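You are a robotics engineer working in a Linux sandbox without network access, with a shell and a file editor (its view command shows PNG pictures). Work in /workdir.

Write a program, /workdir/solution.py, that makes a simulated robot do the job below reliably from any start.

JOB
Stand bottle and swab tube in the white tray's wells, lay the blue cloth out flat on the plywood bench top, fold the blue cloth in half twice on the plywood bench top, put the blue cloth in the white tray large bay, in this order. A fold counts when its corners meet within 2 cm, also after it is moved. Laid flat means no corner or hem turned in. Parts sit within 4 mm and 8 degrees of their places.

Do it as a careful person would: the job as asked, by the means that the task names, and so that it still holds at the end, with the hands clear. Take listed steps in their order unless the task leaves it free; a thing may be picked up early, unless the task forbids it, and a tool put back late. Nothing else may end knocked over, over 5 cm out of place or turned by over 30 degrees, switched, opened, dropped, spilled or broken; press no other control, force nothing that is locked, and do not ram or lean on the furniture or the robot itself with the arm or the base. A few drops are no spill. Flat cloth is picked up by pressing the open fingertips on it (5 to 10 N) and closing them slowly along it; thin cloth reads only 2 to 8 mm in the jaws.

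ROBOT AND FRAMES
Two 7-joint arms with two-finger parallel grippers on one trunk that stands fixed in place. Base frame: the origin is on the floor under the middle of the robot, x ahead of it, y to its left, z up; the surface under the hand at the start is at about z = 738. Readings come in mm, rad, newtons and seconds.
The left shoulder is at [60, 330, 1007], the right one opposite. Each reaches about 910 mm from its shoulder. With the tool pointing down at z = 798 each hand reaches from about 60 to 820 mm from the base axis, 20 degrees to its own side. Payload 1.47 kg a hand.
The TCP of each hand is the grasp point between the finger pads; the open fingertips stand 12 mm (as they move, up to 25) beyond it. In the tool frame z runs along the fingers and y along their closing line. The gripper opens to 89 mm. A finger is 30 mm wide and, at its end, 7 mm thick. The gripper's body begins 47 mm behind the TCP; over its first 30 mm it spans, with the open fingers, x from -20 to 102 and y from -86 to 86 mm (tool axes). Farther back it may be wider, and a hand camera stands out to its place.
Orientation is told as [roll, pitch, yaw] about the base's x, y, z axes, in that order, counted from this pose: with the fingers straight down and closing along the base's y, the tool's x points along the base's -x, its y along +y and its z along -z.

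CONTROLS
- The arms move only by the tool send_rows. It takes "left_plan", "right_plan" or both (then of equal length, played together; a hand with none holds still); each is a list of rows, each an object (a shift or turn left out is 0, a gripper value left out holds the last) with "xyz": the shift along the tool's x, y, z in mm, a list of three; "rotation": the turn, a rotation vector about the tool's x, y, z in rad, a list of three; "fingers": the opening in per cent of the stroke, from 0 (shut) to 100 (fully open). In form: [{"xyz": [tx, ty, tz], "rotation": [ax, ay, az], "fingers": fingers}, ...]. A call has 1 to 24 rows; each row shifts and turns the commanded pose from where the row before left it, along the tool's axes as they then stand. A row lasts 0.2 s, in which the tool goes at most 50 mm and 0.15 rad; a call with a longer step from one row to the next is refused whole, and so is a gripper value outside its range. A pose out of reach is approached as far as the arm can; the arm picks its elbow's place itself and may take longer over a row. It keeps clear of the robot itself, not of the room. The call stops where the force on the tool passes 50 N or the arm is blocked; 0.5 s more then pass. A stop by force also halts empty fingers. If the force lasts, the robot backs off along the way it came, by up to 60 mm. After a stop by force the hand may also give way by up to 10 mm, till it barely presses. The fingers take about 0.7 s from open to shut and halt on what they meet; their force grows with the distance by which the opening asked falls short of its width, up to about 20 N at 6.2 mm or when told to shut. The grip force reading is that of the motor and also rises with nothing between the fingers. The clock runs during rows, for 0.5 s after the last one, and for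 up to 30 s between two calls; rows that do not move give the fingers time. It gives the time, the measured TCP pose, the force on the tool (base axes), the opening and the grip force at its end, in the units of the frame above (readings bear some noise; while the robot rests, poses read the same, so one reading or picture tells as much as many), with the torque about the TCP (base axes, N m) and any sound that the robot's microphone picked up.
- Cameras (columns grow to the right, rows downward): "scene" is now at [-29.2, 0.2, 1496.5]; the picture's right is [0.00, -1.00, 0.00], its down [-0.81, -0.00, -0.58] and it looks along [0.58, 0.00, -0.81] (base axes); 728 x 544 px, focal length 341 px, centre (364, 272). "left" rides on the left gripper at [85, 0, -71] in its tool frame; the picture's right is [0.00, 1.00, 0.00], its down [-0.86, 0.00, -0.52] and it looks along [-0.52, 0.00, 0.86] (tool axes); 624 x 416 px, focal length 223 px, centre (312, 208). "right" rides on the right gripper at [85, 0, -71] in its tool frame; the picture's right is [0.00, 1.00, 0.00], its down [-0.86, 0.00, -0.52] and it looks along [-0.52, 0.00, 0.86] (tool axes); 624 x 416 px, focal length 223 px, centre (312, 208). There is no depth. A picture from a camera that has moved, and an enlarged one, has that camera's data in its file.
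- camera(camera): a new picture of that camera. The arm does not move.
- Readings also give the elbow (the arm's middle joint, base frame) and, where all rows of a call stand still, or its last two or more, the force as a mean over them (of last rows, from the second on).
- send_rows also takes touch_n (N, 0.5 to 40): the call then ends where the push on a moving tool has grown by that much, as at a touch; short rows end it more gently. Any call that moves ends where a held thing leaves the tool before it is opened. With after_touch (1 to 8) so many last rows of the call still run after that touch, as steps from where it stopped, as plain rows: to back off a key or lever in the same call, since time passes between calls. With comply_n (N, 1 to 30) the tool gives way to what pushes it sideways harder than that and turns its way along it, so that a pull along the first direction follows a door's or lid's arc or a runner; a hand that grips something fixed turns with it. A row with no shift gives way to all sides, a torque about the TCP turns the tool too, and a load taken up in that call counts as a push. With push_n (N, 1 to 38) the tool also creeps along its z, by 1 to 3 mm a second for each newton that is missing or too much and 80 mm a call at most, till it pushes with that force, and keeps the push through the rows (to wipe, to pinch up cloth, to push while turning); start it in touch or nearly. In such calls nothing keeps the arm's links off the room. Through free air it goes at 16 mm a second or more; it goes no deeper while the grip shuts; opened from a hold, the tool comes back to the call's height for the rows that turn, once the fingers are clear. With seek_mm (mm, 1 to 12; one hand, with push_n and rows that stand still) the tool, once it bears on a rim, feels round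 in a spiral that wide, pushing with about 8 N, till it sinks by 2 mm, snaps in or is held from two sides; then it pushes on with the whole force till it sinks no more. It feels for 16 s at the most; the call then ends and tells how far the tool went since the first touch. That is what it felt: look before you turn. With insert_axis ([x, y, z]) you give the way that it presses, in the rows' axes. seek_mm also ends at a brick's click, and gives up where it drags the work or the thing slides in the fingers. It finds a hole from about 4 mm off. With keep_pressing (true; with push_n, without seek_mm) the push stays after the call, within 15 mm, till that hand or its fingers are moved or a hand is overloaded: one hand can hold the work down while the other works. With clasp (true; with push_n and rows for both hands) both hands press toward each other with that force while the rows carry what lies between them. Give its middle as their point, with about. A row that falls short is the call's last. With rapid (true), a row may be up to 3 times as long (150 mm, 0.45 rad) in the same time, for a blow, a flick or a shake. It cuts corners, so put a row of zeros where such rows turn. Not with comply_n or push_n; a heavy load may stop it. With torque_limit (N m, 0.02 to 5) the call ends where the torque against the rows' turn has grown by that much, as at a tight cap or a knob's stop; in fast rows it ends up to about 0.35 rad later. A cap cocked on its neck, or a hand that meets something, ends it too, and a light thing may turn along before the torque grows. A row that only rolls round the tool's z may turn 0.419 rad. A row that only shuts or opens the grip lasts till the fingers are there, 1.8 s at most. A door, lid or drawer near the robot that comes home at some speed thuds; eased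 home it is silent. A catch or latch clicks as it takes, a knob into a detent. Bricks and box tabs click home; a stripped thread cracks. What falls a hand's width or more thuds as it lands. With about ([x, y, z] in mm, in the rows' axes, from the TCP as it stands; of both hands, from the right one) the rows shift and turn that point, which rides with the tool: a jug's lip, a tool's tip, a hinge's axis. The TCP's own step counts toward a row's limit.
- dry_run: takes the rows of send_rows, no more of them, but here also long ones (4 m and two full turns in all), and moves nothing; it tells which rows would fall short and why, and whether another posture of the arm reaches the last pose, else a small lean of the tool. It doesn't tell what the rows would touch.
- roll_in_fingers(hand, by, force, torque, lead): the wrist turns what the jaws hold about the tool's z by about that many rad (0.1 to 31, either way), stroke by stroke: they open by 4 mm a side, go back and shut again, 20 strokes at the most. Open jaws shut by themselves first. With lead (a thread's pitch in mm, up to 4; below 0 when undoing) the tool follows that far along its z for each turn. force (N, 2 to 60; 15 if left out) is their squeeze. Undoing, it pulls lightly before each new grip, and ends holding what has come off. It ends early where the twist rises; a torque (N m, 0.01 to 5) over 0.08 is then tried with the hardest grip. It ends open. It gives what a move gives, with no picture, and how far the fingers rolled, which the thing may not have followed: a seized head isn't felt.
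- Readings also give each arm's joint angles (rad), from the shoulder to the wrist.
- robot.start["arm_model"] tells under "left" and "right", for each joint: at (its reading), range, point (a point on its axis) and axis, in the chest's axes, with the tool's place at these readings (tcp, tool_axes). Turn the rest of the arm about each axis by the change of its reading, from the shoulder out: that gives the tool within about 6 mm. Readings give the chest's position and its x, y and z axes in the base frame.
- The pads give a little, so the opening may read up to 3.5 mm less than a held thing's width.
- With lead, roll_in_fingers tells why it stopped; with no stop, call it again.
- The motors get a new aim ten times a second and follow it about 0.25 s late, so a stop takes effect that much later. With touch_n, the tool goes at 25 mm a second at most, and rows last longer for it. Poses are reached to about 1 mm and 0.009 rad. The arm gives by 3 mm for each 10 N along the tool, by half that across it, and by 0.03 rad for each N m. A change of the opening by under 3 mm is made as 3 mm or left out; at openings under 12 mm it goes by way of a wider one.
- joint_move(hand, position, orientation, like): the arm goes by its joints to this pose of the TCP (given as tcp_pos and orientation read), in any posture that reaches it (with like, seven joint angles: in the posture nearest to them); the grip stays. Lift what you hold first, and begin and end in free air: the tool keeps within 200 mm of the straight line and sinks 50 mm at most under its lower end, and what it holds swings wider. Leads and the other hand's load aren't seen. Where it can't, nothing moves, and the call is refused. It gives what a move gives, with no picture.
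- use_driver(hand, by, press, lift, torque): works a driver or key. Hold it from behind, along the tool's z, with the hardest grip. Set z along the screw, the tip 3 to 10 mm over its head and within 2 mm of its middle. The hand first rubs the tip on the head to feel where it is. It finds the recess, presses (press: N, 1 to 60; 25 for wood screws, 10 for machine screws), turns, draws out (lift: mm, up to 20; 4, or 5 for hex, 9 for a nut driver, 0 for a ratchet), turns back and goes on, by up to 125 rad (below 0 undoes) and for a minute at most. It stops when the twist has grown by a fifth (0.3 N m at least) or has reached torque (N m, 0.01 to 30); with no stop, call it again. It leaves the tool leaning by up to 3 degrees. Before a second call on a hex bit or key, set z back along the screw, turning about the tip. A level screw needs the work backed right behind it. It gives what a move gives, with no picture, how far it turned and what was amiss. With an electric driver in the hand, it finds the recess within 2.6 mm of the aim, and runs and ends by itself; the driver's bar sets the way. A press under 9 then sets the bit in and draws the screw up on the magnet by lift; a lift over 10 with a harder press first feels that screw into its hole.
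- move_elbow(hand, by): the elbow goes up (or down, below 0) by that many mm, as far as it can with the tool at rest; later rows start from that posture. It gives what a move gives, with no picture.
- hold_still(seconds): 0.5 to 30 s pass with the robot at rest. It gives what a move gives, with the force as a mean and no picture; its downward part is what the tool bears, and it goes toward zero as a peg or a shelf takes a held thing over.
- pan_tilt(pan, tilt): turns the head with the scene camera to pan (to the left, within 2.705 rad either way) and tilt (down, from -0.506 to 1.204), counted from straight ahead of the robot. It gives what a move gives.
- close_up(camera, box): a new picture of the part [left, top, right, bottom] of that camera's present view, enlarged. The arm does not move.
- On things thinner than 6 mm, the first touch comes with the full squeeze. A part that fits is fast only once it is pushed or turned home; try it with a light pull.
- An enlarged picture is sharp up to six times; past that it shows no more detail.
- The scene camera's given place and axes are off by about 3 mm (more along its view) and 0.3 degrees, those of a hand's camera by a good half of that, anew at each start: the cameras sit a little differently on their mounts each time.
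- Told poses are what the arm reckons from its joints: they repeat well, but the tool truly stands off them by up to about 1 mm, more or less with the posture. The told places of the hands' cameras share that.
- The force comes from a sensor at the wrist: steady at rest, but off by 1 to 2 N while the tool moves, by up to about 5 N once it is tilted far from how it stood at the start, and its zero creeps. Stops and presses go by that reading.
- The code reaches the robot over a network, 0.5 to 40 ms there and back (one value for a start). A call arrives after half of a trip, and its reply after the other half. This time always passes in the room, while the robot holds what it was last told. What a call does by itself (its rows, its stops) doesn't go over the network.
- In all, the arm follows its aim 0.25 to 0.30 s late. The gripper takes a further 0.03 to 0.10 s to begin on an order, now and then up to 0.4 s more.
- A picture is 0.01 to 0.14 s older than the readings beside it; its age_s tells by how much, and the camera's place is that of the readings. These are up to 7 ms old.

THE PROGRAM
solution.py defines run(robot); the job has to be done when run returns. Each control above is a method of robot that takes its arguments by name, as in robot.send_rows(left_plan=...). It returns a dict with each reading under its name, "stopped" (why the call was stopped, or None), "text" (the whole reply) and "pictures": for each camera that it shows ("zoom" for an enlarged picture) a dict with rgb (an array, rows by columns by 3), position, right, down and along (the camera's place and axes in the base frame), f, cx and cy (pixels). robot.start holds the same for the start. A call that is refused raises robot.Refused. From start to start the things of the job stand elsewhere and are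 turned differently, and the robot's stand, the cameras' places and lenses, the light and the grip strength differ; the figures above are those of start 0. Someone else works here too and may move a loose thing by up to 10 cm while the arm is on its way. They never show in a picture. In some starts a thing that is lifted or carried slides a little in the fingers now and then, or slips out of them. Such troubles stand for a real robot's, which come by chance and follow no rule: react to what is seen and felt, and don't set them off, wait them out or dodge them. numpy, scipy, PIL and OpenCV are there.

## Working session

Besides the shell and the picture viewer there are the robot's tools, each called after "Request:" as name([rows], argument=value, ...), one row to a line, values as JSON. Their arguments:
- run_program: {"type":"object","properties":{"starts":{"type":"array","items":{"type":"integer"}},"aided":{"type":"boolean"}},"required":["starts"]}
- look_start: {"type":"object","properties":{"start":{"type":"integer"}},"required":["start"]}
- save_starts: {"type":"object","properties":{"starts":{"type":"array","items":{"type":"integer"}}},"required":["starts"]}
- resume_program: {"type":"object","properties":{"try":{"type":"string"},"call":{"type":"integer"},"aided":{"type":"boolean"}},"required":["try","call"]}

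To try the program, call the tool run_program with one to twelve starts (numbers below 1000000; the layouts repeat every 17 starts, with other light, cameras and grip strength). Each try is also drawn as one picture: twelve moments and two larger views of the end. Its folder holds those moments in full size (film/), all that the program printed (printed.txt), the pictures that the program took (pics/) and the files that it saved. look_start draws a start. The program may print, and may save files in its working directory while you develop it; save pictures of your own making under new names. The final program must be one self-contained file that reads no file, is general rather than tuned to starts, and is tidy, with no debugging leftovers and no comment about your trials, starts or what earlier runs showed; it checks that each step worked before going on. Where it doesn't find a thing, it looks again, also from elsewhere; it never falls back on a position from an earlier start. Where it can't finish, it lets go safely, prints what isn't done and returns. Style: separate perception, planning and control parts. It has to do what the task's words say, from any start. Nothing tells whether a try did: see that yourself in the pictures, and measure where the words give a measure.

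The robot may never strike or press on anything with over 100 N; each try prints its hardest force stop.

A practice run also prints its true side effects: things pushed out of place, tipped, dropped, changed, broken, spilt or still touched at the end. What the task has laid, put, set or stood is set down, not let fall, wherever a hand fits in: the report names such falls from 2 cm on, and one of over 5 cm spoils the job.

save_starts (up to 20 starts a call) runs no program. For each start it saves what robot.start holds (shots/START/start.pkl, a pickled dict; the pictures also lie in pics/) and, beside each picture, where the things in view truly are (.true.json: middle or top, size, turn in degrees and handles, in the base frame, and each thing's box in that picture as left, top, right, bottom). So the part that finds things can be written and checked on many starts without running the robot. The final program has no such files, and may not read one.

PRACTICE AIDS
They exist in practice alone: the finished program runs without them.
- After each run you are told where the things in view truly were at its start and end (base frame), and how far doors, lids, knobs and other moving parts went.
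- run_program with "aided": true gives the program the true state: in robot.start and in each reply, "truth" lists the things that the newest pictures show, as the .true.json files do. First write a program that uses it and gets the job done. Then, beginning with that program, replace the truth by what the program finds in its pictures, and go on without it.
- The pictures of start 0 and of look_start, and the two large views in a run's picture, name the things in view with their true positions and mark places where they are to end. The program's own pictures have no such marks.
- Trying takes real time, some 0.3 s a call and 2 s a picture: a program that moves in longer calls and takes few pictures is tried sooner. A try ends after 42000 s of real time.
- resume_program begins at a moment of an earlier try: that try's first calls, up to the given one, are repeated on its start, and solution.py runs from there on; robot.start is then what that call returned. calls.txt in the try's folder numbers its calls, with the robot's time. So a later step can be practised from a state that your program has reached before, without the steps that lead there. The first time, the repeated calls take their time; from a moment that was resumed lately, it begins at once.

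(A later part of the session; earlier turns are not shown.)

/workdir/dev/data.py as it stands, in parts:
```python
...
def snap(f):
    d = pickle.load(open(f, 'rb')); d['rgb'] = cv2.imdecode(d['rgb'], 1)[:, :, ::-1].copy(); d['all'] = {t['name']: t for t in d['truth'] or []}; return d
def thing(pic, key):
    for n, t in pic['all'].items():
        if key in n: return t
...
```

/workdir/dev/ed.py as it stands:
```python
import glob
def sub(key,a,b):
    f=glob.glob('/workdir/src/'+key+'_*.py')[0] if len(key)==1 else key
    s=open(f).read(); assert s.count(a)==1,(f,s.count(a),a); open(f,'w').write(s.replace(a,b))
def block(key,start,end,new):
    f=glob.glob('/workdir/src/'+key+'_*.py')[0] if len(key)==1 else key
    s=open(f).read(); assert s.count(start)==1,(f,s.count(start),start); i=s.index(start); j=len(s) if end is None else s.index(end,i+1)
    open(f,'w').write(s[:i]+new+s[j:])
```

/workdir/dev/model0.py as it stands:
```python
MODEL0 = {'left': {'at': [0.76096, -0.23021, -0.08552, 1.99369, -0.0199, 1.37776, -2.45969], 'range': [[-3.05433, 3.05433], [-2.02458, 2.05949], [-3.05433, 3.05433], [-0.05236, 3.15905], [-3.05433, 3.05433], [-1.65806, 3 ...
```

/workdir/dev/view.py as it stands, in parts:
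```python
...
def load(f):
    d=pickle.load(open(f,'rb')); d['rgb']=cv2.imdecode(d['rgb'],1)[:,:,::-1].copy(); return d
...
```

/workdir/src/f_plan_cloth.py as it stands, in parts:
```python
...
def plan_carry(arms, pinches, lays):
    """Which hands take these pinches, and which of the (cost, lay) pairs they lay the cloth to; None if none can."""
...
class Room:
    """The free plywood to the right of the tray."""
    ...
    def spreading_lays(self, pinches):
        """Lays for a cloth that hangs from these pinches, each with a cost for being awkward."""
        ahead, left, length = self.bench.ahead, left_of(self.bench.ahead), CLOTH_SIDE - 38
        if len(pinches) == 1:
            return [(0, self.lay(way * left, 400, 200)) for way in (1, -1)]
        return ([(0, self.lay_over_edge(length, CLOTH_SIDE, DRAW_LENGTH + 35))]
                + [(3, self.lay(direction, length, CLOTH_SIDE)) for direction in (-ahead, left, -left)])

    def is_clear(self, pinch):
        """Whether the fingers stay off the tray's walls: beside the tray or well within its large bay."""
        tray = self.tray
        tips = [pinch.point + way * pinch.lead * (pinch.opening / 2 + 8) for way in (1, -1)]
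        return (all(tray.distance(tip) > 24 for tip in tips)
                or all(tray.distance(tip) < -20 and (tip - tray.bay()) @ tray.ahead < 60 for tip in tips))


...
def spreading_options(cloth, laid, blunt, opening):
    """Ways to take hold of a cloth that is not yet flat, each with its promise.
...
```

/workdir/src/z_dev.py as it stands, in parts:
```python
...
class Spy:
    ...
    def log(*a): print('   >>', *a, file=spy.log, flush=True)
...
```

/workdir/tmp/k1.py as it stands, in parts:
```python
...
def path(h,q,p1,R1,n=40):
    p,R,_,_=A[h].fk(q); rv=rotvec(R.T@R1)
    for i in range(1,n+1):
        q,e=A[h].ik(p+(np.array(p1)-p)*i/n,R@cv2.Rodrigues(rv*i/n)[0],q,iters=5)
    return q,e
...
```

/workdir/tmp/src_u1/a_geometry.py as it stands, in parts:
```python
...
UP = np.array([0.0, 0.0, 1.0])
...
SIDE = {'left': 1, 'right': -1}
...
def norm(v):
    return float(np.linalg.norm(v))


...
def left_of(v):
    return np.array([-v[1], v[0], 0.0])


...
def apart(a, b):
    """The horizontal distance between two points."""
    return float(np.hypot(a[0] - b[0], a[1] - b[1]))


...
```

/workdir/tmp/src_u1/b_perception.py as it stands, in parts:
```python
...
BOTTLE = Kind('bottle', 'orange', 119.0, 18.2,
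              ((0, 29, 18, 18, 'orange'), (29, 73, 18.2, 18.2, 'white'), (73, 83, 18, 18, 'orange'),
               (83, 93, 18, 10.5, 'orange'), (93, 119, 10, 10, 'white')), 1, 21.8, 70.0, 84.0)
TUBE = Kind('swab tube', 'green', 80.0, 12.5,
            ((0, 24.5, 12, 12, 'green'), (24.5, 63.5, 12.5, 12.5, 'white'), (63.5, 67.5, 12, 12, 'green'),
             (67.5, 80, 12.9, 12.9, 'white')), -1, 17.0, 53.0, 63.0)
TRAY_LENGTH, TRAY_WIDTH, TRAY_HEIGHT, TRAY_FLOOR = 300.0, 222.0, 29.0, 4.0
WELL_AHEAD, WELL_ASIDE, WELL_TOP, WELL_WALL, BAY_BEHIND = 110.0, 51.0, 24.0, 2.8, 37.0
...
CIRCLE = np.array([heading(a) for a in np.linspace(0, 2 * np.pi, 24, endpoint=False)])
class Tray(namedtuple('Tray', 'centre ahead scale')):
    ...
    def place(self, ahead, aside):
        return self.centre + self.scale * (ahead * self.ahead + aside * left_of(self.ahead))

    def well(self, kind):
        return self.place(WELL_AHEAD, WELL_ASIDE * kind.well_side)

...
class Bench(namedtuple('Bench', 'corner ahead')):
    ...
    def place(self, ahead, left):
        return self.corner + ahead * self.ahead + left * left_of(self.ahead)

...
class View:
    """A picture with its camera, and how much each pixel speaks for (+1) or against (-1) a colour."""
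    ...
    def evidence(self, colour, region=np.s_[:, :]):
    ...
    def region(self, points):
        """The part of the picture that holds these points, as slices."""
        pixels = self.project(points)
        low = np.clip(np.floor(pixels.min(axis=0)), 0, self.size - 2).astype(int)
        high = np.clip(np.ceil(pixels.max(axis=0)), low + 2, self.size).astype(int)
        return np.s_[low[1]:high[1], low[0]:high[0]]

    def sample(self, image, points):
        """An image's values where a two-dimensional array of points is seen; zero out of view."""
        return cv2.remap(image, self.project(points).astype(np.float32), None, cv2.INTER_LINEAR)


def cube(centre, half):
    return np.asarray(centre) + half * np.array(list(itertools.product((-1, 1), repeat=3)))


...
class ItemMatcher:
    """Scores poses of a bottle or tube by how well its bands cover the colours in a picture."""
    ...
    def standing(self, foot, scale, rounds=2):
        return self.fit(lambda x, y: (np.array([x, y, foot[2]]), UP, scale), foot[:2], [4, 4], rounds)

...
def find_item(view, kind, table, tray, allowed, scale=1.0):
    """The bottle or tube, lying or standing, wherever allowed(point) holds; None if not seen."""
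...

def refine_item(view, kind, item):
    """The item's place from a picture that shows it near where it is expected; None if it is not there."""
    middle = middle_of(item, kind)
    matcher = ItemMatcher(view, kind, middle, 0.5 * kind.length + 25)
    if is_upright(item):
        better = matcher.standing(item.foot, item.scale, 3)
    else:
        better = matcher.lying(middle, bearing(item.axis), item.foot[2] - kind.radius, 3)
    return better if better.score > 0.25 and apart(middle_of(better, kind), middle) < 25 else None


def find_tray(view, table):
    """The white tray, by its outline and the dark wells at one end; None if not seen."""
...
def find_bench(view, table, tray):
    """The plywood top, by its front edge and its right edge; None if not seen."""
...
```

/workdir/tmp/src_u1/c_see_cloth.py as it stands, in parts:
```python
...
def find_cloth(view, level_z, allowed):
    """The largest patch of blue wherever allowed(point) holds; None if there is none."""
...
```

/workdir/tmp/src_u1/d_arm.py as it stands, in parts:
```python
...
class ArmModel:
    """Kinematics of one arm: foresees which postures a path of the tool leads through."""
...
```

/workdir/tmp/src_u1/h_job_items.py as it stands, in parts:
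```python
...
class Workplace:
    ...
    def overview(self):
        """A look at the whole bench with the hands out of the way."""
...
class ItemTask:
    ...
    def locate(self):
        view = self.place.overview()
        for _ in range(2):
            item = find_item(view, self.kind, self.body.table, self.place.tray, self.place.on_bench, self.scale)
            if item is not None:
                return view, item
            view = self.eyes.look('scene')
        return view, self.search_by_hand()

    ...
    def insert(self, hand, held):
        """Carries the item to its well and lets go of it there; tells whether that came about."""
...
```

```bash
cd /workdir && cp tmp/sol_u1.py solution.py; grep -n "handier" runs/076_start210/log.txt | head -3; awk '/say handier/{n++} n==2' runs/076_start210/log.txt | grep -v "^[0-9]* send_rows.*} $" | cut -c1-110 | head -40; cat dev/view.py dev/lib.py
```

```text
180:   >> say handier
201:   >> say handier
224:   >> say handier
   >> say handier
116 joint_move t=209.3 wall 2.0 {'hand': 'left'} 
       left [600.3, 339.4, 1002.4] F [0.2, -0.7, -0.3] o 88.5 0.2 q [-0.6, 0.3, 0.6, 1.7, -0.2, 1.3, -2.8]
       left [599.7, 341.0, 854.4] F [0.2, -0.3, 0.3] o 41.7 0.0 q [-0.5, 0.4, 0.5, 1.9, -0.3, 0.9, -2.7]
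118 close_up left snap 34 wall 0.5
       left [599.5, 339.8, 1002.6] F [0.3, -0.4, -0.4] o 41.7 0.0 q [-0.5, 0.3, 0.6, 1.7, -0.1, 1.3, -2.8]
       left [330.4, 480.3, 1003.7] F [0.3, -0.3, 0.3] o 41.7 0.1 q [-0.9, -0.6, 0.4, 2.5, 0.2, 1.3, -1.5]
121 close_up scene snap 35 wall 0.7
122 camera scene snap 36 wall 0.7
123 camera scene snap 37 wall 0.6
       left [518.1, 376.9, 1002.2] F [0.1, 0.2, 0.0] o 88.8 0.1 q [-1.1, -0.1, 1.0, 2.0, 0.1, 1.2, -0.2]
125 camera left snap 38 wall 0.5
       left [329.2, 480.1, 1001.9] F [0.0, -0.4, -0.1] o 88.8 0.2 q [-1.0, -0.6, 0.4, 2.5, 0.2, 1.3, -1.5]
       right [594.9, -75.2, 1002.3] F [0.1, 0.0, -0.2] o 88.8 0.2 q [-0.3, 0.7, 1.2, 1.4, -0.7, 1.5, 0.8]
128 camera right snap 39 wall 0.5
       right [328.8, -479.9, 1002.3] F [-0.1, 0.0, 0.2] o 88.8 0.1 q [-2.1, 1.4, 2.3, 2.4, -0.9, 1.9, -0.4]
import sys, glob, pickle, cv2, numpy as np, os
def load(f):
    d=pickle.load(open(f,'rb')); d['rgb']=cv2.imdecode(d['rgb'],1)[:,:,::-1].copy(); return d
def project(pic, P):
    d = np.atleast_2d(P) - pic['position']; z = d @ pic['along']
    return np.column_stack([pic['cx'] + pic['f'] * (d @ pic['right']) / z, pic['cy'] + pic['f'] * (d @ pic['down']) / z])
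def draw(f):
    d=load(f); im=d['rgb'][:,:,::-1].copy()
    for t in d['truth'] or []:
        if 'own_corners' in t:
            for i,(u,v) in enumerate(project(d,np.array(t['own_corners']))):
                if abs(u)<5000 and abs(v)<5000:
                    cv2.circle(im,(int(u),int(v)),3,(0,0,255),1); cv2.putText(im,str(i),(int(u)+4,int(v)-4),0,0.5,(0,0,255),1)
    return im
def grid(ims,labs,cols,w,out):
    h=int(w*max(i.shape[0]/i.shape[1] for i in ims)); res=[]
    for lab,i in zip(labs,ims):
        s=w/i.shape[1]; j=cv2.resize(i,(w,min(h,int(i.shape[0]*s))),interpolation=cv2.INTER_AREA if s<1 else cv2.INTER_CUBIC)
        k=np.zeros((h,w,3),np.uint8); k[:j.shape[0]]=j
        cv2.putText(k,lab,(3,14),0,0.45,(0,0,0),3); cv2.putText(k,lab,(3,14),0,0.45,(0,255,255),1); res.append(k)
    while len(res)%cols: res.append(res[0]*0)
    cv2.imwrite(out,np.vstack([np.hstack(res[i:i+cols]) for i in range(0,len(res),cols)]))
if __name__=='__main__':
    cols,w=int(sys.argv[1]),int(sys.argv[2])
    fs=sys.argv[3:] or sorted(glob.glob(sorted(glob.glob('runs/*'))[-1]+'/**/snap*.pkl',recursive=True))
    grid([draw(f) for f in fs],[f.split('/')[1][:3]+' '+os.path.basename(f)[4:-4] for f in fs],cols,w,'tmp/a.png')
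import glob,sys; sys.path.insert(0,'/workdir/dev')
exec(''.join(open(f).read() for f in sorted(glob.glob('/workdir/src/[a-y]_*.py'))))
import view, pickle
np.set_printoptions(precision=2, suppress=True, linewidth=170)
```

```bash
cd /workdir && for r in 204 212 215; do echo == $r; awk '/ stow l/{n++} n>=1 && n<=2' runs/076_start$r/log.txt | grep -A1 "touch_n': 7\|push_n\|stowing" | grep "left \[\|stowing" | cut -c1-95 | head -$([ $r = 204 ] && echo 12 || echo 4); python - <<E
import pickle,glob
d=pickle.load(open(sorted(glob.glob('runs/076_start$r/*_w.pkl'))[0],'rb')); print(d['table'],[t['top'] for t in d['truth'] if 'bench' in t['name']],d['state']['left_orientation'],d['state']['left_joint angles'])
E
done; python dev/view.py 3 420 $(ls runs/076_start204/*_w.pkl | head -3) $(ls runs/076_start212/*_w.pkl | head -1) $(ls runs/076_start215/*_w.pkl | head -1) $(ls runs/076_start204/*_k.pkl | head -1)
```

```text
== 204
       left [442.6, 87.1, 765.5] F [0.2, -0.9, 0.2] o 36.3 0.0 q [-0.7, 0.8, 1.2, 2.3, -1.0, 0.
       left [443.0, 86.4, 765.5] F [-2.3, 3.0, 10.2] o 37.3 1.5 q [-0.7, 0.8, 1.2, 2.3, -1.0, 0
       left [442.8, 74.5, 764.9] F [-0.2, 1.1, 5.2] o 13.1 5.3 q [-0.6, 0.8, 1.2, 2.3, -1.0, 0.
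   >> stowing pinched (6 -2 1) (6 -6 10) (-4 1 11)
       left [442.5, 73.6, 762.4] F [-0.8, 0.5, 5.8] o 40.5 0.5 q [-0.6, 0.8, 1.2, 2.3, -1.0, 0.
       left [443.4, 84.7, 765.4] F [-1.0, -0.6, 3.1] o 42.3 0.6 q [-0.7, 0.8, 1.2, 2.3, -1.0, 0
       left [443.4, 84.3, 765.3] F [-2.1, 1.6, 7.5] o 42.8 1.0 q [-0.7, 0.8, 1.2, 2.3, -1.0, 0.
       left [442.5, 69.5, 764.9] F [-0.2, -0.8, 3.6] o 9.2 0.3 q [-0.6, 0.8, 1.2, 2.3, -1.0, 0.
   >> stowing pinched (6 -3 1) (4 -10 16) (-23 3 5)
       left [443.0, 69.2, 761.5] F [-0.2, -0.7, 4.2] o 46.7 0.6 q [-0.6, 0.8, 1.2, 2.3, -1.0, 0
737.8000000000001 [[669.0, 214.0, 738.0]] [-0.131, -0.002, -0.032] [-0.654, 0.798, 1.183, 2.271, -1.011, 0.731, -1.95]
== 212
       left [413.3, 82.1, 764.8] F [0.1, 0.9, 3.2] o 35.6 0.1 q [-0.8, 1.0, 1.4, 2.4, -1.3, 0.9
       left [413.3, 82.2, 764.7] F [-0.7, 1.1, 6.2] o 35.6 0.7 q [-0.8, 1.0, 1.4, 2.4, -1.3, 0.
       left [414.7, 70.9, 764.1] F [-0.5, 3.5, 6.0] o 12.0 0.8 q [-0.8, 1.0, 1.3, 2.3, -1.3, 0.
   >> stowing pinched (6 -4 1) (8 -2 8) (4 -0 8)
736.6500000000001 [[624.0, 234.0, 738.0]] [-0.131, 0.0, 0.112] [-0.763, 1.007, 1.339, 2.33, -1.264, 0.906, -1.62]
== 215
       left [476.2, 149.4, 769.1] F [-0.4, -0.7, 0.3] o 35.6 0.1 q [-0.9, 0.8, 1.2, 2.3, -1.0, 
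       left [476.1, 149.1, 768.9] F [-2.8, 1.3, 9.2] o 36.3 1.2 q [-0.9, 0.8, 1.2, 2.3, -1.0, 0
       left [475.5, 136.7, 768.3] F [-1.3, 1.4, 5.8] o 10.6 0.1 q [-0.8, 0.8, 1.2, 2.2, -1.0, 0
   >> stowing pinched (9 -5 1) (11 -1 2) (5 4 0)
741.25 [[711.0, 254.0, 742.0]] [-0.124, -0.002, -0.052] [-0.834, 0.845, 1.227, 2.253, -1.023, 0.801, -2.122]
```

View /workdir/tmp/a.png

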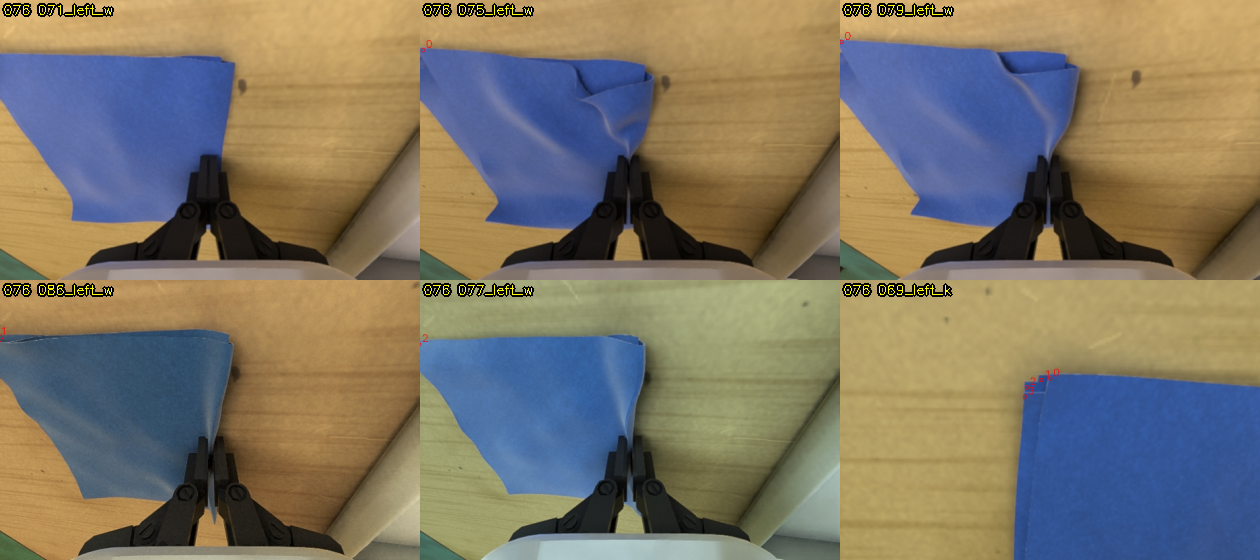

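```bash
cd /workdir && cat dev/data.py; cat > tmp/t.py <<'E'
exec(open('dev/lib.py').read())
import data
for n in (35,36,38):
    f=glob.glob('runs/076_start210/snap%03d*'%n)[0]; d=data.snap(f); v=View(d)
    if n==35: tray=find_tray(v,d['table']); print(tray, tray.well(TUBE))
    print(n,find_item(v,TUBE,d['table'],tray,lambda p:True), v.wood)
    foot=np.array([633,337,738.]); m=ItemMatcher(v,TUBE,foot+UP*30,80); print('  standing',m.standing(foot,1), v.wood)
    ev=v.evidence('green'); r=v.region(cube(foot+UP*40,60)); print('  green px',(ev[r]>0).sum())
    im=cv2.resize(np.hstack([d['rgb'][r][:,:,::-1],np.dstack([(ev[r]*127+128).astype(np.uint8)]*3)]),(440,260),interpolation=cv2.INTER_NEAREST)
    ims=[im] if n==35 else ims+[im]
cv2.imwrite('tmp/a.png',np.hstack(ims))
E
python tmp/t.py
```

```text
import pickle, json, glob, numpy as np, cv2
def shot(s, cam='scene'):
    d = pickle.load(open(f'shots/{s}/start.pkl', 'rb')); pic = dict(d['pictures'][cam])
    pic['truth'] = json.load(open(f'shots/{s}/pics/000_{cam}.true.json'))['things']
    pic['all'] = {t['name']: t for c in ('left', 'right', 'scene') for t in json.load(open(f'shots/{s}/pics/000_{c}.true.json'))['things']}
    pic['state'] = d
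    for k in ('position', 'right', 'down', 'along'): pic[k] = np.array(pic[k], float)
    return pic
def snap(f):
    d = pickle.load(open(f, 'rb')); d['rgb'] = cv2.imdecode(d['rgb'], 1)[:, :, ::-1].copy(); d['all'] = {t['name']: t for t in d['truth'] or []}; return d
def thing(pic, key):
    for n, t in pic['all'].items():
        if key in n: return t
def project(pic, P):
    d = np.atleast_2d(P) - pic['position']; z = d @ pic['along']
    return np.column_stack([pic['cx'] + pic['f'] * (d @ pic['right']) / z, pic['cy'] + pic['f'] * (d @ pic['down']) / z])
def grid(ims, cols, w, out='tmp/a.png', labs=None):
    h = int(w * max(i.shape[0] / i.shape[1] for i in ims)); res = []
    for n, i in enumerate(ims):
        if i.ndim == 2: i = np.dstack([i] * 3)
        s = w / i.shape[1]; j = cv2.resize(np.ascontiguousarray(i), (w, min(h, int(i.shape[0] * s))), interpolation=cv2.INTER_AREA if s < 1 else cv2.INTER_CUBIC)
        k = np.zeros((h, w, 3), np.uint8); k[:j.shape[0]] = j
        lab = str(labs[n] if labs else n); cv2.putText(k, lab, (3, 14), 0, 0.45, (0, 0, 0), 3); cv2.putText(k, lab, (3, 14), 0, 0.45, (255, 255, 0), 1); res.append(k)
    while len(res) % cols: res.append(res[0] * 0)
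    cv2.imwrite(out, np.vstack([np.hstack(res[i:i + cols]) for i in range(0, len(res), cols)])[:, :, ::-1])
Tray(centre=array([517.65, 377.62, 732.4 ]), ahead=array([1.  , 0.07, 0.  ]), scale=np.float64(1.0042659222424262)) [631.45 334.31 732.4 ]
35 Item(foot=array([ 841.41, -621.3 ,  744.9 ]), axis=array([-0.97,  0.22,  0.  ]), scale=np.float64(1.019442305153229), score=np.float64(0.45482913059974783)) [0.04766964912414551, -0.28368210792541504, 5.0007829666137695]
  standing Item(foot=array([632.86, 332.22, 738.  ]), axis=array([0., 0., 1.]), scale=1, score=np.float64(0.3870681095718806)) [0.13610529899597168, -0.4737403392791748, 5.402871131896973]
  green px 27
36 Item(foot=array([  655.89, -1118.72,   744.9 ]), axis=array([0.92, 0.39, 0.  ]), scale=np.float64(1.000732192993164), score=np.float64(0.5461382166958787)) [0.09385824203491211, -0.18342065811157227, 4.560046195983887]
  standing Item(foot=array([633.51, 332.72, 738.  ]), axis=array([0., 0., 1.]), scale=1, score=np.float64(0.2669464791059128)) [0.1355428695678711, -0.4759175777435303, 5.347471237182617]
  green px 0
38 Item(foot=array([-232.22,  585.8 ,  732.4 ]), axis=array([0., 0., 1.]), scale=1.0, score=np.float64(0.5890759818161591)) [0.22878694534301758, -0.465545654296875, 4.558411598205566]
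  standing Item(foot=array([644.52, 308.59, 738.  ]), axis=array([0., 0., 1.]), scale=1, score=np.float64(0.6632468624851809)) [0.19291305541992188, -0.4078974723815918, 5.467643737792969]
  green px 0
```

View /workdir/tmp/a.png

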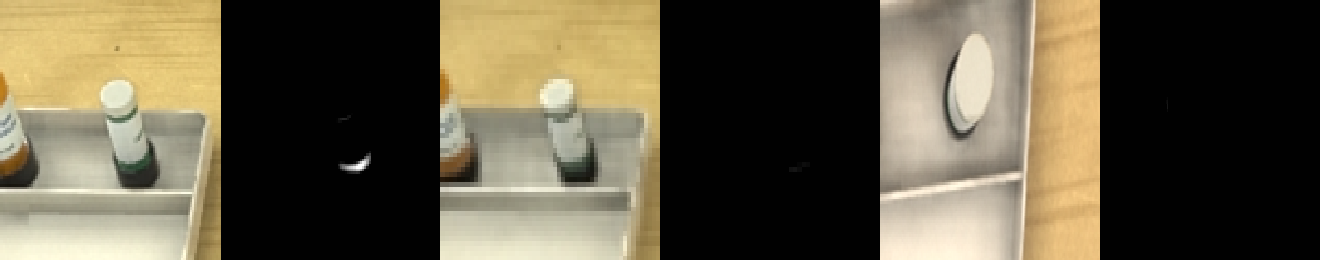

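```bash
cd /workdir && python - <<'E'
import sys; sys.path.insert(0,'dev')
from ed import *
sub('b','''def refine_item(view, kind, item):''','''def find_in_well(view, kind, tray, scale):
    """The item standing in its well, which may hide all but a rim of its colour; None if it is not there."""
    foot = tray.well(kind) + UP * TRAY_FLOOR
    item = ItemMatcher(view, kind, foot + UP * 30, kind.length).standing(foot, scale)
    body = np.array([item.foot + UP * height + CIRCLE * kind.radius for height in np.arange(WELL_TOP - TRAY_FLOOR, kind.length)])
    tint = view.sample(view.red, body) - np.median(view.sample(view.red, foot + CIRCLE[None] * 1.5 * kind.well_radius))
    coloured = np.percentile(tint if kind.colour == 'orange' else -tint, 97)
    return item, coloured


def refine_item(view, kind, item):''')
E
cat > dev/p4.py <<'E'
exec(open('dev/lib.py').read())
import data,re
res={}
seen=set()
for run in sorted(glob.glob('runs/0[3-7]*'))[::-1]:
    s=run.split('start')[1]
    if s in seen: continue
    fs=sorted(glob.glob(run+'/snap*_scene.pkl'))[:22]; got=set()
    for f in fs:
        d=pickle.load(open(f,'rb'))
        if not d.get('truth') or not d.get('table') or not 450<d['f']<700: continue
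        T={t['name']:t for t in d['truth']}
        if 'green swab tube' not in T or 'white cleaning tray' not in T or 'orange cleaner bottle' not in T: continue
        st=tuple(apart(T[k]['centre'],T['white cleaning tray']['centre'])<135 for k in ('orange cleaner bottle','green swab tube'))
        if st in got or st[0]!=st[1]: continue
        d=data.snap(f); v=View(d); tray=find_tray(v,d['table'])
        if tray is None: continue
        got.add(st); seen.add(s)
        for kind in (BOTTLE,TUBE):
            it,c=find_in_well(v,kind,tray,1.0); res.setdefault((kind.name,st[0]),[]).append((it.score,c,apart(it.foot,tray.well(kind))))
for k,r in res.items(): print(k,len(r),*np.percentile(r,[0,5,50,95,100],axis=0).T)
E
time python dev/p4.py
```

```text
('bottle', False) 78 [-0.7  -0.67 -0.53 -0.46 -0.2 ] [0.01 0.1  0.17 0.23 0.25] [  4.59  14.37  32.71  69.32 134.88]
('swab tube', False) 78 [0.2  0.21 0.23 0.26 0.3 ] [0.   0.   0.01 0.02 0.05] [25.84 26.28 32.94 66.39 71.68]
('bottle', True) 75 [0.28 0.43 0.53 0.64 0.66] [0.35 0.39 0.49 0.6  0.71] [ 1.95  2.41  4.49  6.49 10.14]
('swab tube', True) 75 [0.36 0.41 0.52 0.63 0.68] [0.11 0.13 0.18 0.26 0.32] [1.75 2.45 4.34 6.25 9.43]
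real	0m38.190s
user	0m29.726s
sys	0m1.900s
```

```bash
cd /workdir && cat dev/acts.py | head -30; grep -h ">> #\|cannot" runs/076_start200/log.txt | cut -c6-70 | awk '/cannot/{c++; next} {printf "%s (x%d); ", $0, c; c=0}'
```

```text
"""acts.py rundir first last cols width: scene picture before each action with its pinches"""
import sys,glob,pickle,cv2,numpy as np; sys.path.insert(0,'dev')
import view
ims=[];labs=[]; cols,w=int(sys.argv[1]),int(sys.argv[2])
for spec in sys.argv[3:]:
    D,a,b=spec.split(':'); D='runs/'+D
    for f in sorted(glob.glob(D+'/act*.pkl')):
        k=int(f[-7:-4]); act=pickle.load(open(f,'rb'))
        if not int(a)<=k<=int(b) or act['name']=='stroke': continue
        g=glob.glob(D+'/snap%03d*'%k)[0]; d=view.load(g); im=view.draw(g)
        bl=(im[:,:,0].astype(int)-im[:,:,2]>35).astype(np.uint8)
        for p,l in act['pinches']:
            u=view.project(d,np.array([p-l*22,p+l*22])).astype(int); cv2.line(im,tuple(map(int,u[0])),tuple(map(int,u[1])),(0,255,0),2)
        n,l,st,_=cv2.connectedComponentsWithStats(bl); x,y,W,H=st[1+np.argmax(st[1:,4])][:4]; m=int(max(W,H)*0.56); cx,cy=x+W//2,y+H//2
        ims.append(np.clip(im[max(cy-m,0):cy+m,max(cx-m,0):cx+m]*1.3,0,255).astype(np.uint8)); labs.append('%s #%d %s'%(D[14:],k,act['name']))
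view.grid(ims,labs,cols,w,'tmp/a.png')
 #24 0.28 single r 3:11 lead -94 dir -78 (x0);  #27 0.4 pair rl 3:16 1:25 lead 11 dir 12 (x0);  #32 0.4 pair rl 3:29 1:34 lead 5 dir 12 (x1);  #36 0.37 single l 2:18 lead 179 dir 102 (x0);  #39 0.45 single r 2:40 lead -6 dir -78 (x1);  #42 0.3 single r 2:63 lead -69 dir -78 (x0);  #46 0.43 pair lr 0:23 3:52 lead 166 dir -168 (x0);  #50 0.44 single l 0:35 lead 106 dir 102 (x0);  #53 0.35 single l 2:47 lead -82 dir -78 (x0);  #56 0.36 single l 0:33 lead 101 dir 102 (x0);  #59 0.34 single l 2:46 lead -157 dir -78 (x0);  #62 0.39 single l 3:62 lead 158 dir 102 (x1);  #65 0.3 single l 2:48 lead -85 dir -78 (x0);  #68 0.38 single l 0:53 lead 104 dir 102 (x0); 
```

```bash
cd /workdir && python - <<'E'
import sys; sys.path.insert(0,'dev')
from ed import *
sub('b',"""    coloured = np.percentile(tint if kind.colour == 'orange' else -tint, 97)
    return item, coloured
""","""    coloured = np.percentile(tint if kind.colour == 'orange' else -tint, 97) > 0.075
    return item if coloured and item.score > 0.2 and apart(item.foot, foot) < 16 else None
""")
sub('h',"""        view = self.place.overview()
        for _ in range(2):
            item = find_item(view, self.kind, self.body.table, self.place.tray, self.place.on_bench, self.scale)
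""","""        place, view = self.place, self.place.overview()
        for _ in range(2):
            item = (find_item(view, self.kind, self.body.table, place.tray, place.on_bench, self.scale)
                    or find_in_well(view, self.kind, place.tray, self.scale))
""")
E
python dev/acts.py 7 190 076_start200:0:70 076_start221:80:200
```

```text
(no output)
```

View /workdir/tmp/a.png

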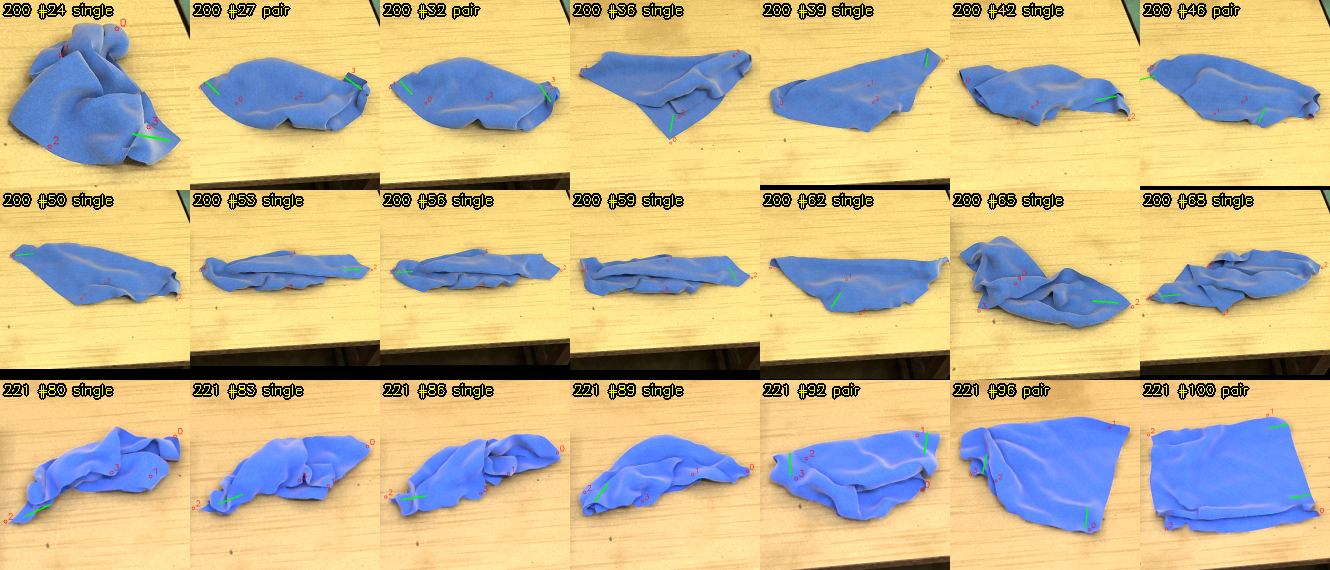

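```bash
cd /workdir && cat > dev/ctx.py <<'E'
exec(open('dev/lib.py').read()); exec(open('dev/model0.py').read())
import data,re
arms={h:ArmModel(h,MODEL0[h],np.array([0,0,1006.8])) for h in SIDE}
_rooms={}
def room_of(run):
    if run not in _rooms:
        fs=sorted(glob.glob('runs/%s/snap*_scene.pkl'%run)); d=data.snap(fs[2]); tray=find_tray(View(d),d['table'])
        _rooms[run]=Room(arms,find_bench(View(data.snap(fs[3])),d['table'],tray),tray)
    return _rooms[run]
def cloth_of(run,k):
    d=data.snap(glob.glob('runs/%s/snap%03d*'%(run,k))[0]); return find_cloth(View(d),d['table']+2,lambda p:True),np.array(data.thing(d,'cloth')['own_corners'])
def near(o,p):
    d=np.linalg.norm((o-p)[:,:2],axis=1); return '%d:%.0f'%(d.argmin(),d.min())
E
cat > tmp/t.py <<'E'
exec(open('dev/ctx.py').read())
run='076_start200'; room=room_of(run); L=left_of(room.bench.ahead); print(room.width)
for k,laid in ((36,room.bench.ahead),(39,L),(50,None),(62,-L)):
    c,o=cloth_of(run,k); print(k)
    for s,p in sorted(spreading_options(c,laid,[],44),key=lambda x:-x[0])[:3]:
        print('  %.2f'%s,[near(o,x.point) for x in p],[x.point[:2].round() for x in p],[bool(room.is_clear(x)) for x in p],plan_carry(arms,p,room.spreading_lays(p)) is not None)
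E
python tmp/t.py; for r in 214 204; do grep -A1 ">> state A 0.9\|>> state A 1.0" runs/076_start$r/log.txt | grep -v "^--" | cut -c12-66 | paste - - | sed 's/\[\[.*\t/ /; s/ at .*//' | tail -6; echo; done; grep -c cannot runs/076*/log.txt | tr '\n' ' '
```

```text
527.7012795932596
36
  0.29 ['2:24', '3:13'] [array([597.,  23.]), array([795., -98.])] [True, True] False
  0.21 ['1:33', '2:24'] [array([708., 180.]), array([597.,  23.])] [True, True] False
  0.13 ['2:24', '3:12'] [array([597.,  23.]), array([796., -97.])] [True, True] False
39
  0.16 ['2:39', '0:109'] [array([ 678., -135.]), array([554., 108.])] [True, True] True
  0.14 ['3:53', '2:31'] [array([473.,  -1.]), array([ 672., -143.])] [True, True] False
  0.13 ['2:31', '3:66'] [array([ 672., -143.]), array([537., -81.])] [True, True] False
50
  0.12 ['0:28', '1:20'] [array([611., 168.]), array([510.,  23.])] [True, True] False
  0.10 ['0:28', '1:10'] [array([611., 168.]), array([507.,  11.])] [True, True] False
  0.08 ['1:10', '2:76'] [array([507.,  11.]), array([ 602., -198.])] [True, True] False
62
  0.09 ['0:42'] [array([557., 155.])] [True] True
  0.09 ['2:63'] [array([ 576., -183.])] [True] True
  0.08 ['3:62', '2:55'] [array([454.,  23.]), array([ 582., -189.])] [True, True] False
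 A 0.97 [326.7 327.2 324.4 332.1] [15.1  3.8]  [455.1 471.4]
 A 0.98 [326.7 327.8 324.7 331.5] [14.8  3.5]  [455.  471.6]
 A 0.98 [329.4 325.6 327.9 332.5] [14.8  3. ]  [461.  469.1]
 A 0.98 [329.3 325.5 328.8 332.5] [14.8  3.9]  [460.9 469.7]
 A 0.99 [330.  325.3 329.7 332.3] [15.3  3.1]  [462.8 468.6]
 A 0.96 [339.9 312.8 319.1 327.6] [17.7  7.3]  [454.1 464.4]

 A 0.99 [343.1 326.5 326.4 331.5] [17.8 23.9]  [466.2 472.3]
 A 0.99 [342.4 326.6 326.2 331.5] [17.2 23.3]  [465.1 472.8]
 A 1.00 [341.6 332.2 326.5 330.9] [10.7 10.4]  [471.2 469.9]
 A 1.00 [341.6 332.  326.4 331. ] [ 9.2 10.3]  [471. 470.]
 A 1.00 [341.7 331.8 326.6 330.5] [ 9.4 10.2]  [470.7 470.1]
 A 0.98 [324.4 336.  329.  327.8] [13.1 17.6]  [454.8 476.3]

runs/076_start200/log.txt:3 runs/076_start203/log.txt:0 runs/076_start204/log.txt:0 runs/076_start210/log.txt:0 runs/076_start211/log.txt:3 runs/076_start212/log.txt:0 runs/076_start213/log.txt:0 runs/076_start214/log.txt:0 runs/076_start215/log.txt:0 runs/076_start216/log.txt:0 runs/076_start221/log.txt:1 
```

```bash
cd /workdir && sed -i 's/plan_carry(arms,p,room.spreading_lays(p)) is not None/(lambda c: c and round(np.degrees(bearing(c.lay.direction))))(plan_carry(arms,turned_over(p),room.spreading_lays(p)))/; s/,\[bool(room.is_clear(x)) for x in p\]//; s/,\[x.point\[:2\].round() for x in p\]//' tmp/t.py && python tmp/t.py | tr '\n' ' '; cat > dev/tr.py <<'E'
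import glob,re,collections,numpy as np,sys
R=collections.defaultdict(list)
for f in sorted(glob.glob('runs/%s*/log.txt'%sys.argv[1])):
    ev=[]
    for l in open(f):
        m=re.match(r"\s+>> #(\d+) ([\d.]+) (\w+) (\w+) ((?:\d:\d+ ?)+)lead (\S+) dir (\S+)",l)
        if m: ev.append((m.group(3),float(m.group(2)),[tuple(map(int,x.split(':'))) for x in m.group(5).split()],float(m.group(7))))
    ev=[e for e in ev if e[0] not in('draw',)]
    for i,e in enumerate(ev):
        if e[0] not in('single','pair'): continue
        j=i
        while j<len(ev) and ev[j][0] in('single','pair'): j+=1
        if j==len(ev): j+=3
        if e[0]=='single': k='single'
        else:
            (a,da),(b,db)=e[2]; k='pair '+('off' if max(da,db)>48 or a==b else 'diag' if (a-b)%2==0 else 'side')+(' edge' if abs(e[3])<30 else ' other')
        R[('<.36' if e[1]<.36 else '<.6' if e[1]<.6 else '<.85' if e[1]<.85 else '>',k)].append((j-i,ev[i+1][1] if i+1<len(ev) else e[1]))
for k in sorted(R): r=np.array(R[k]); print(*k,len(r),'togo %.1f next %.2f'%tuple(r.mean(0)))
E
echo; python dev/tr.py '0[67]'
```

```text
527.7012795932596 36   0.29 ['2:24', '3:13'] 12   0.21 ['1:33', '2:24'] 12   0.13 ['2:24', '3:12'] 12 39   0.16 ['2:39', '0:109'] -168   0.14 ['3:53', '2:31'] 12   0.13 ['2:31', '3:66'] 12 50   0.12 ['0:28', '1:20'] 12   0.10 ['0:28', '1:10'] 12   0.08 ['1:10', '2:76'] 12 62   0.09 ['0:42'] -78   0.09 ['2:63'] 102   0.08 ['3:62', '2:55'] 12 
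<.36 pair diag edge 6 togo 5.5 next 0.42
<.36 pair diag other 4 togo 3.0 next 0.60
<.36 pair off edge 6 togo 3.8 next 0.60
<.36 pair off other 7 togo 3.1 next 0.52
<.36 pair side edge 4 togo 4.0 next 0.60
<.36 pair side other 1 togo 3.0 next 0.41
<.36 single 121 togo 6.0 next 0.34
<.6 pair diag edge 6 togo 9.0 next 0.45
<.6 pair diag other 8 togo 5.2 next 0.47
<.6 pair off edge 27 togo 3.6 next 0.60
<.6 pair off other 18 togo 4.9 next 0.49
<.6 pair side edge 22 togo 2.4 next 0.79
<.6 pair side other 32 togo 3.4 next 0.69
<.6 single 21 togo 5.5 next 0.36
<.85 pair off edge 8 togo 3.4 next 0.68
<.85 pair off other 3 togo 4.3 next 0.75
<.85 pair side edge 32 togo 2.2 next 0.90
<.85 pair side other 22 togo 2.2 next 0.90
> pair side edge 37 togo 1.7 next 0.96
> pair side other 31 togo 1.4 next 0.97
```

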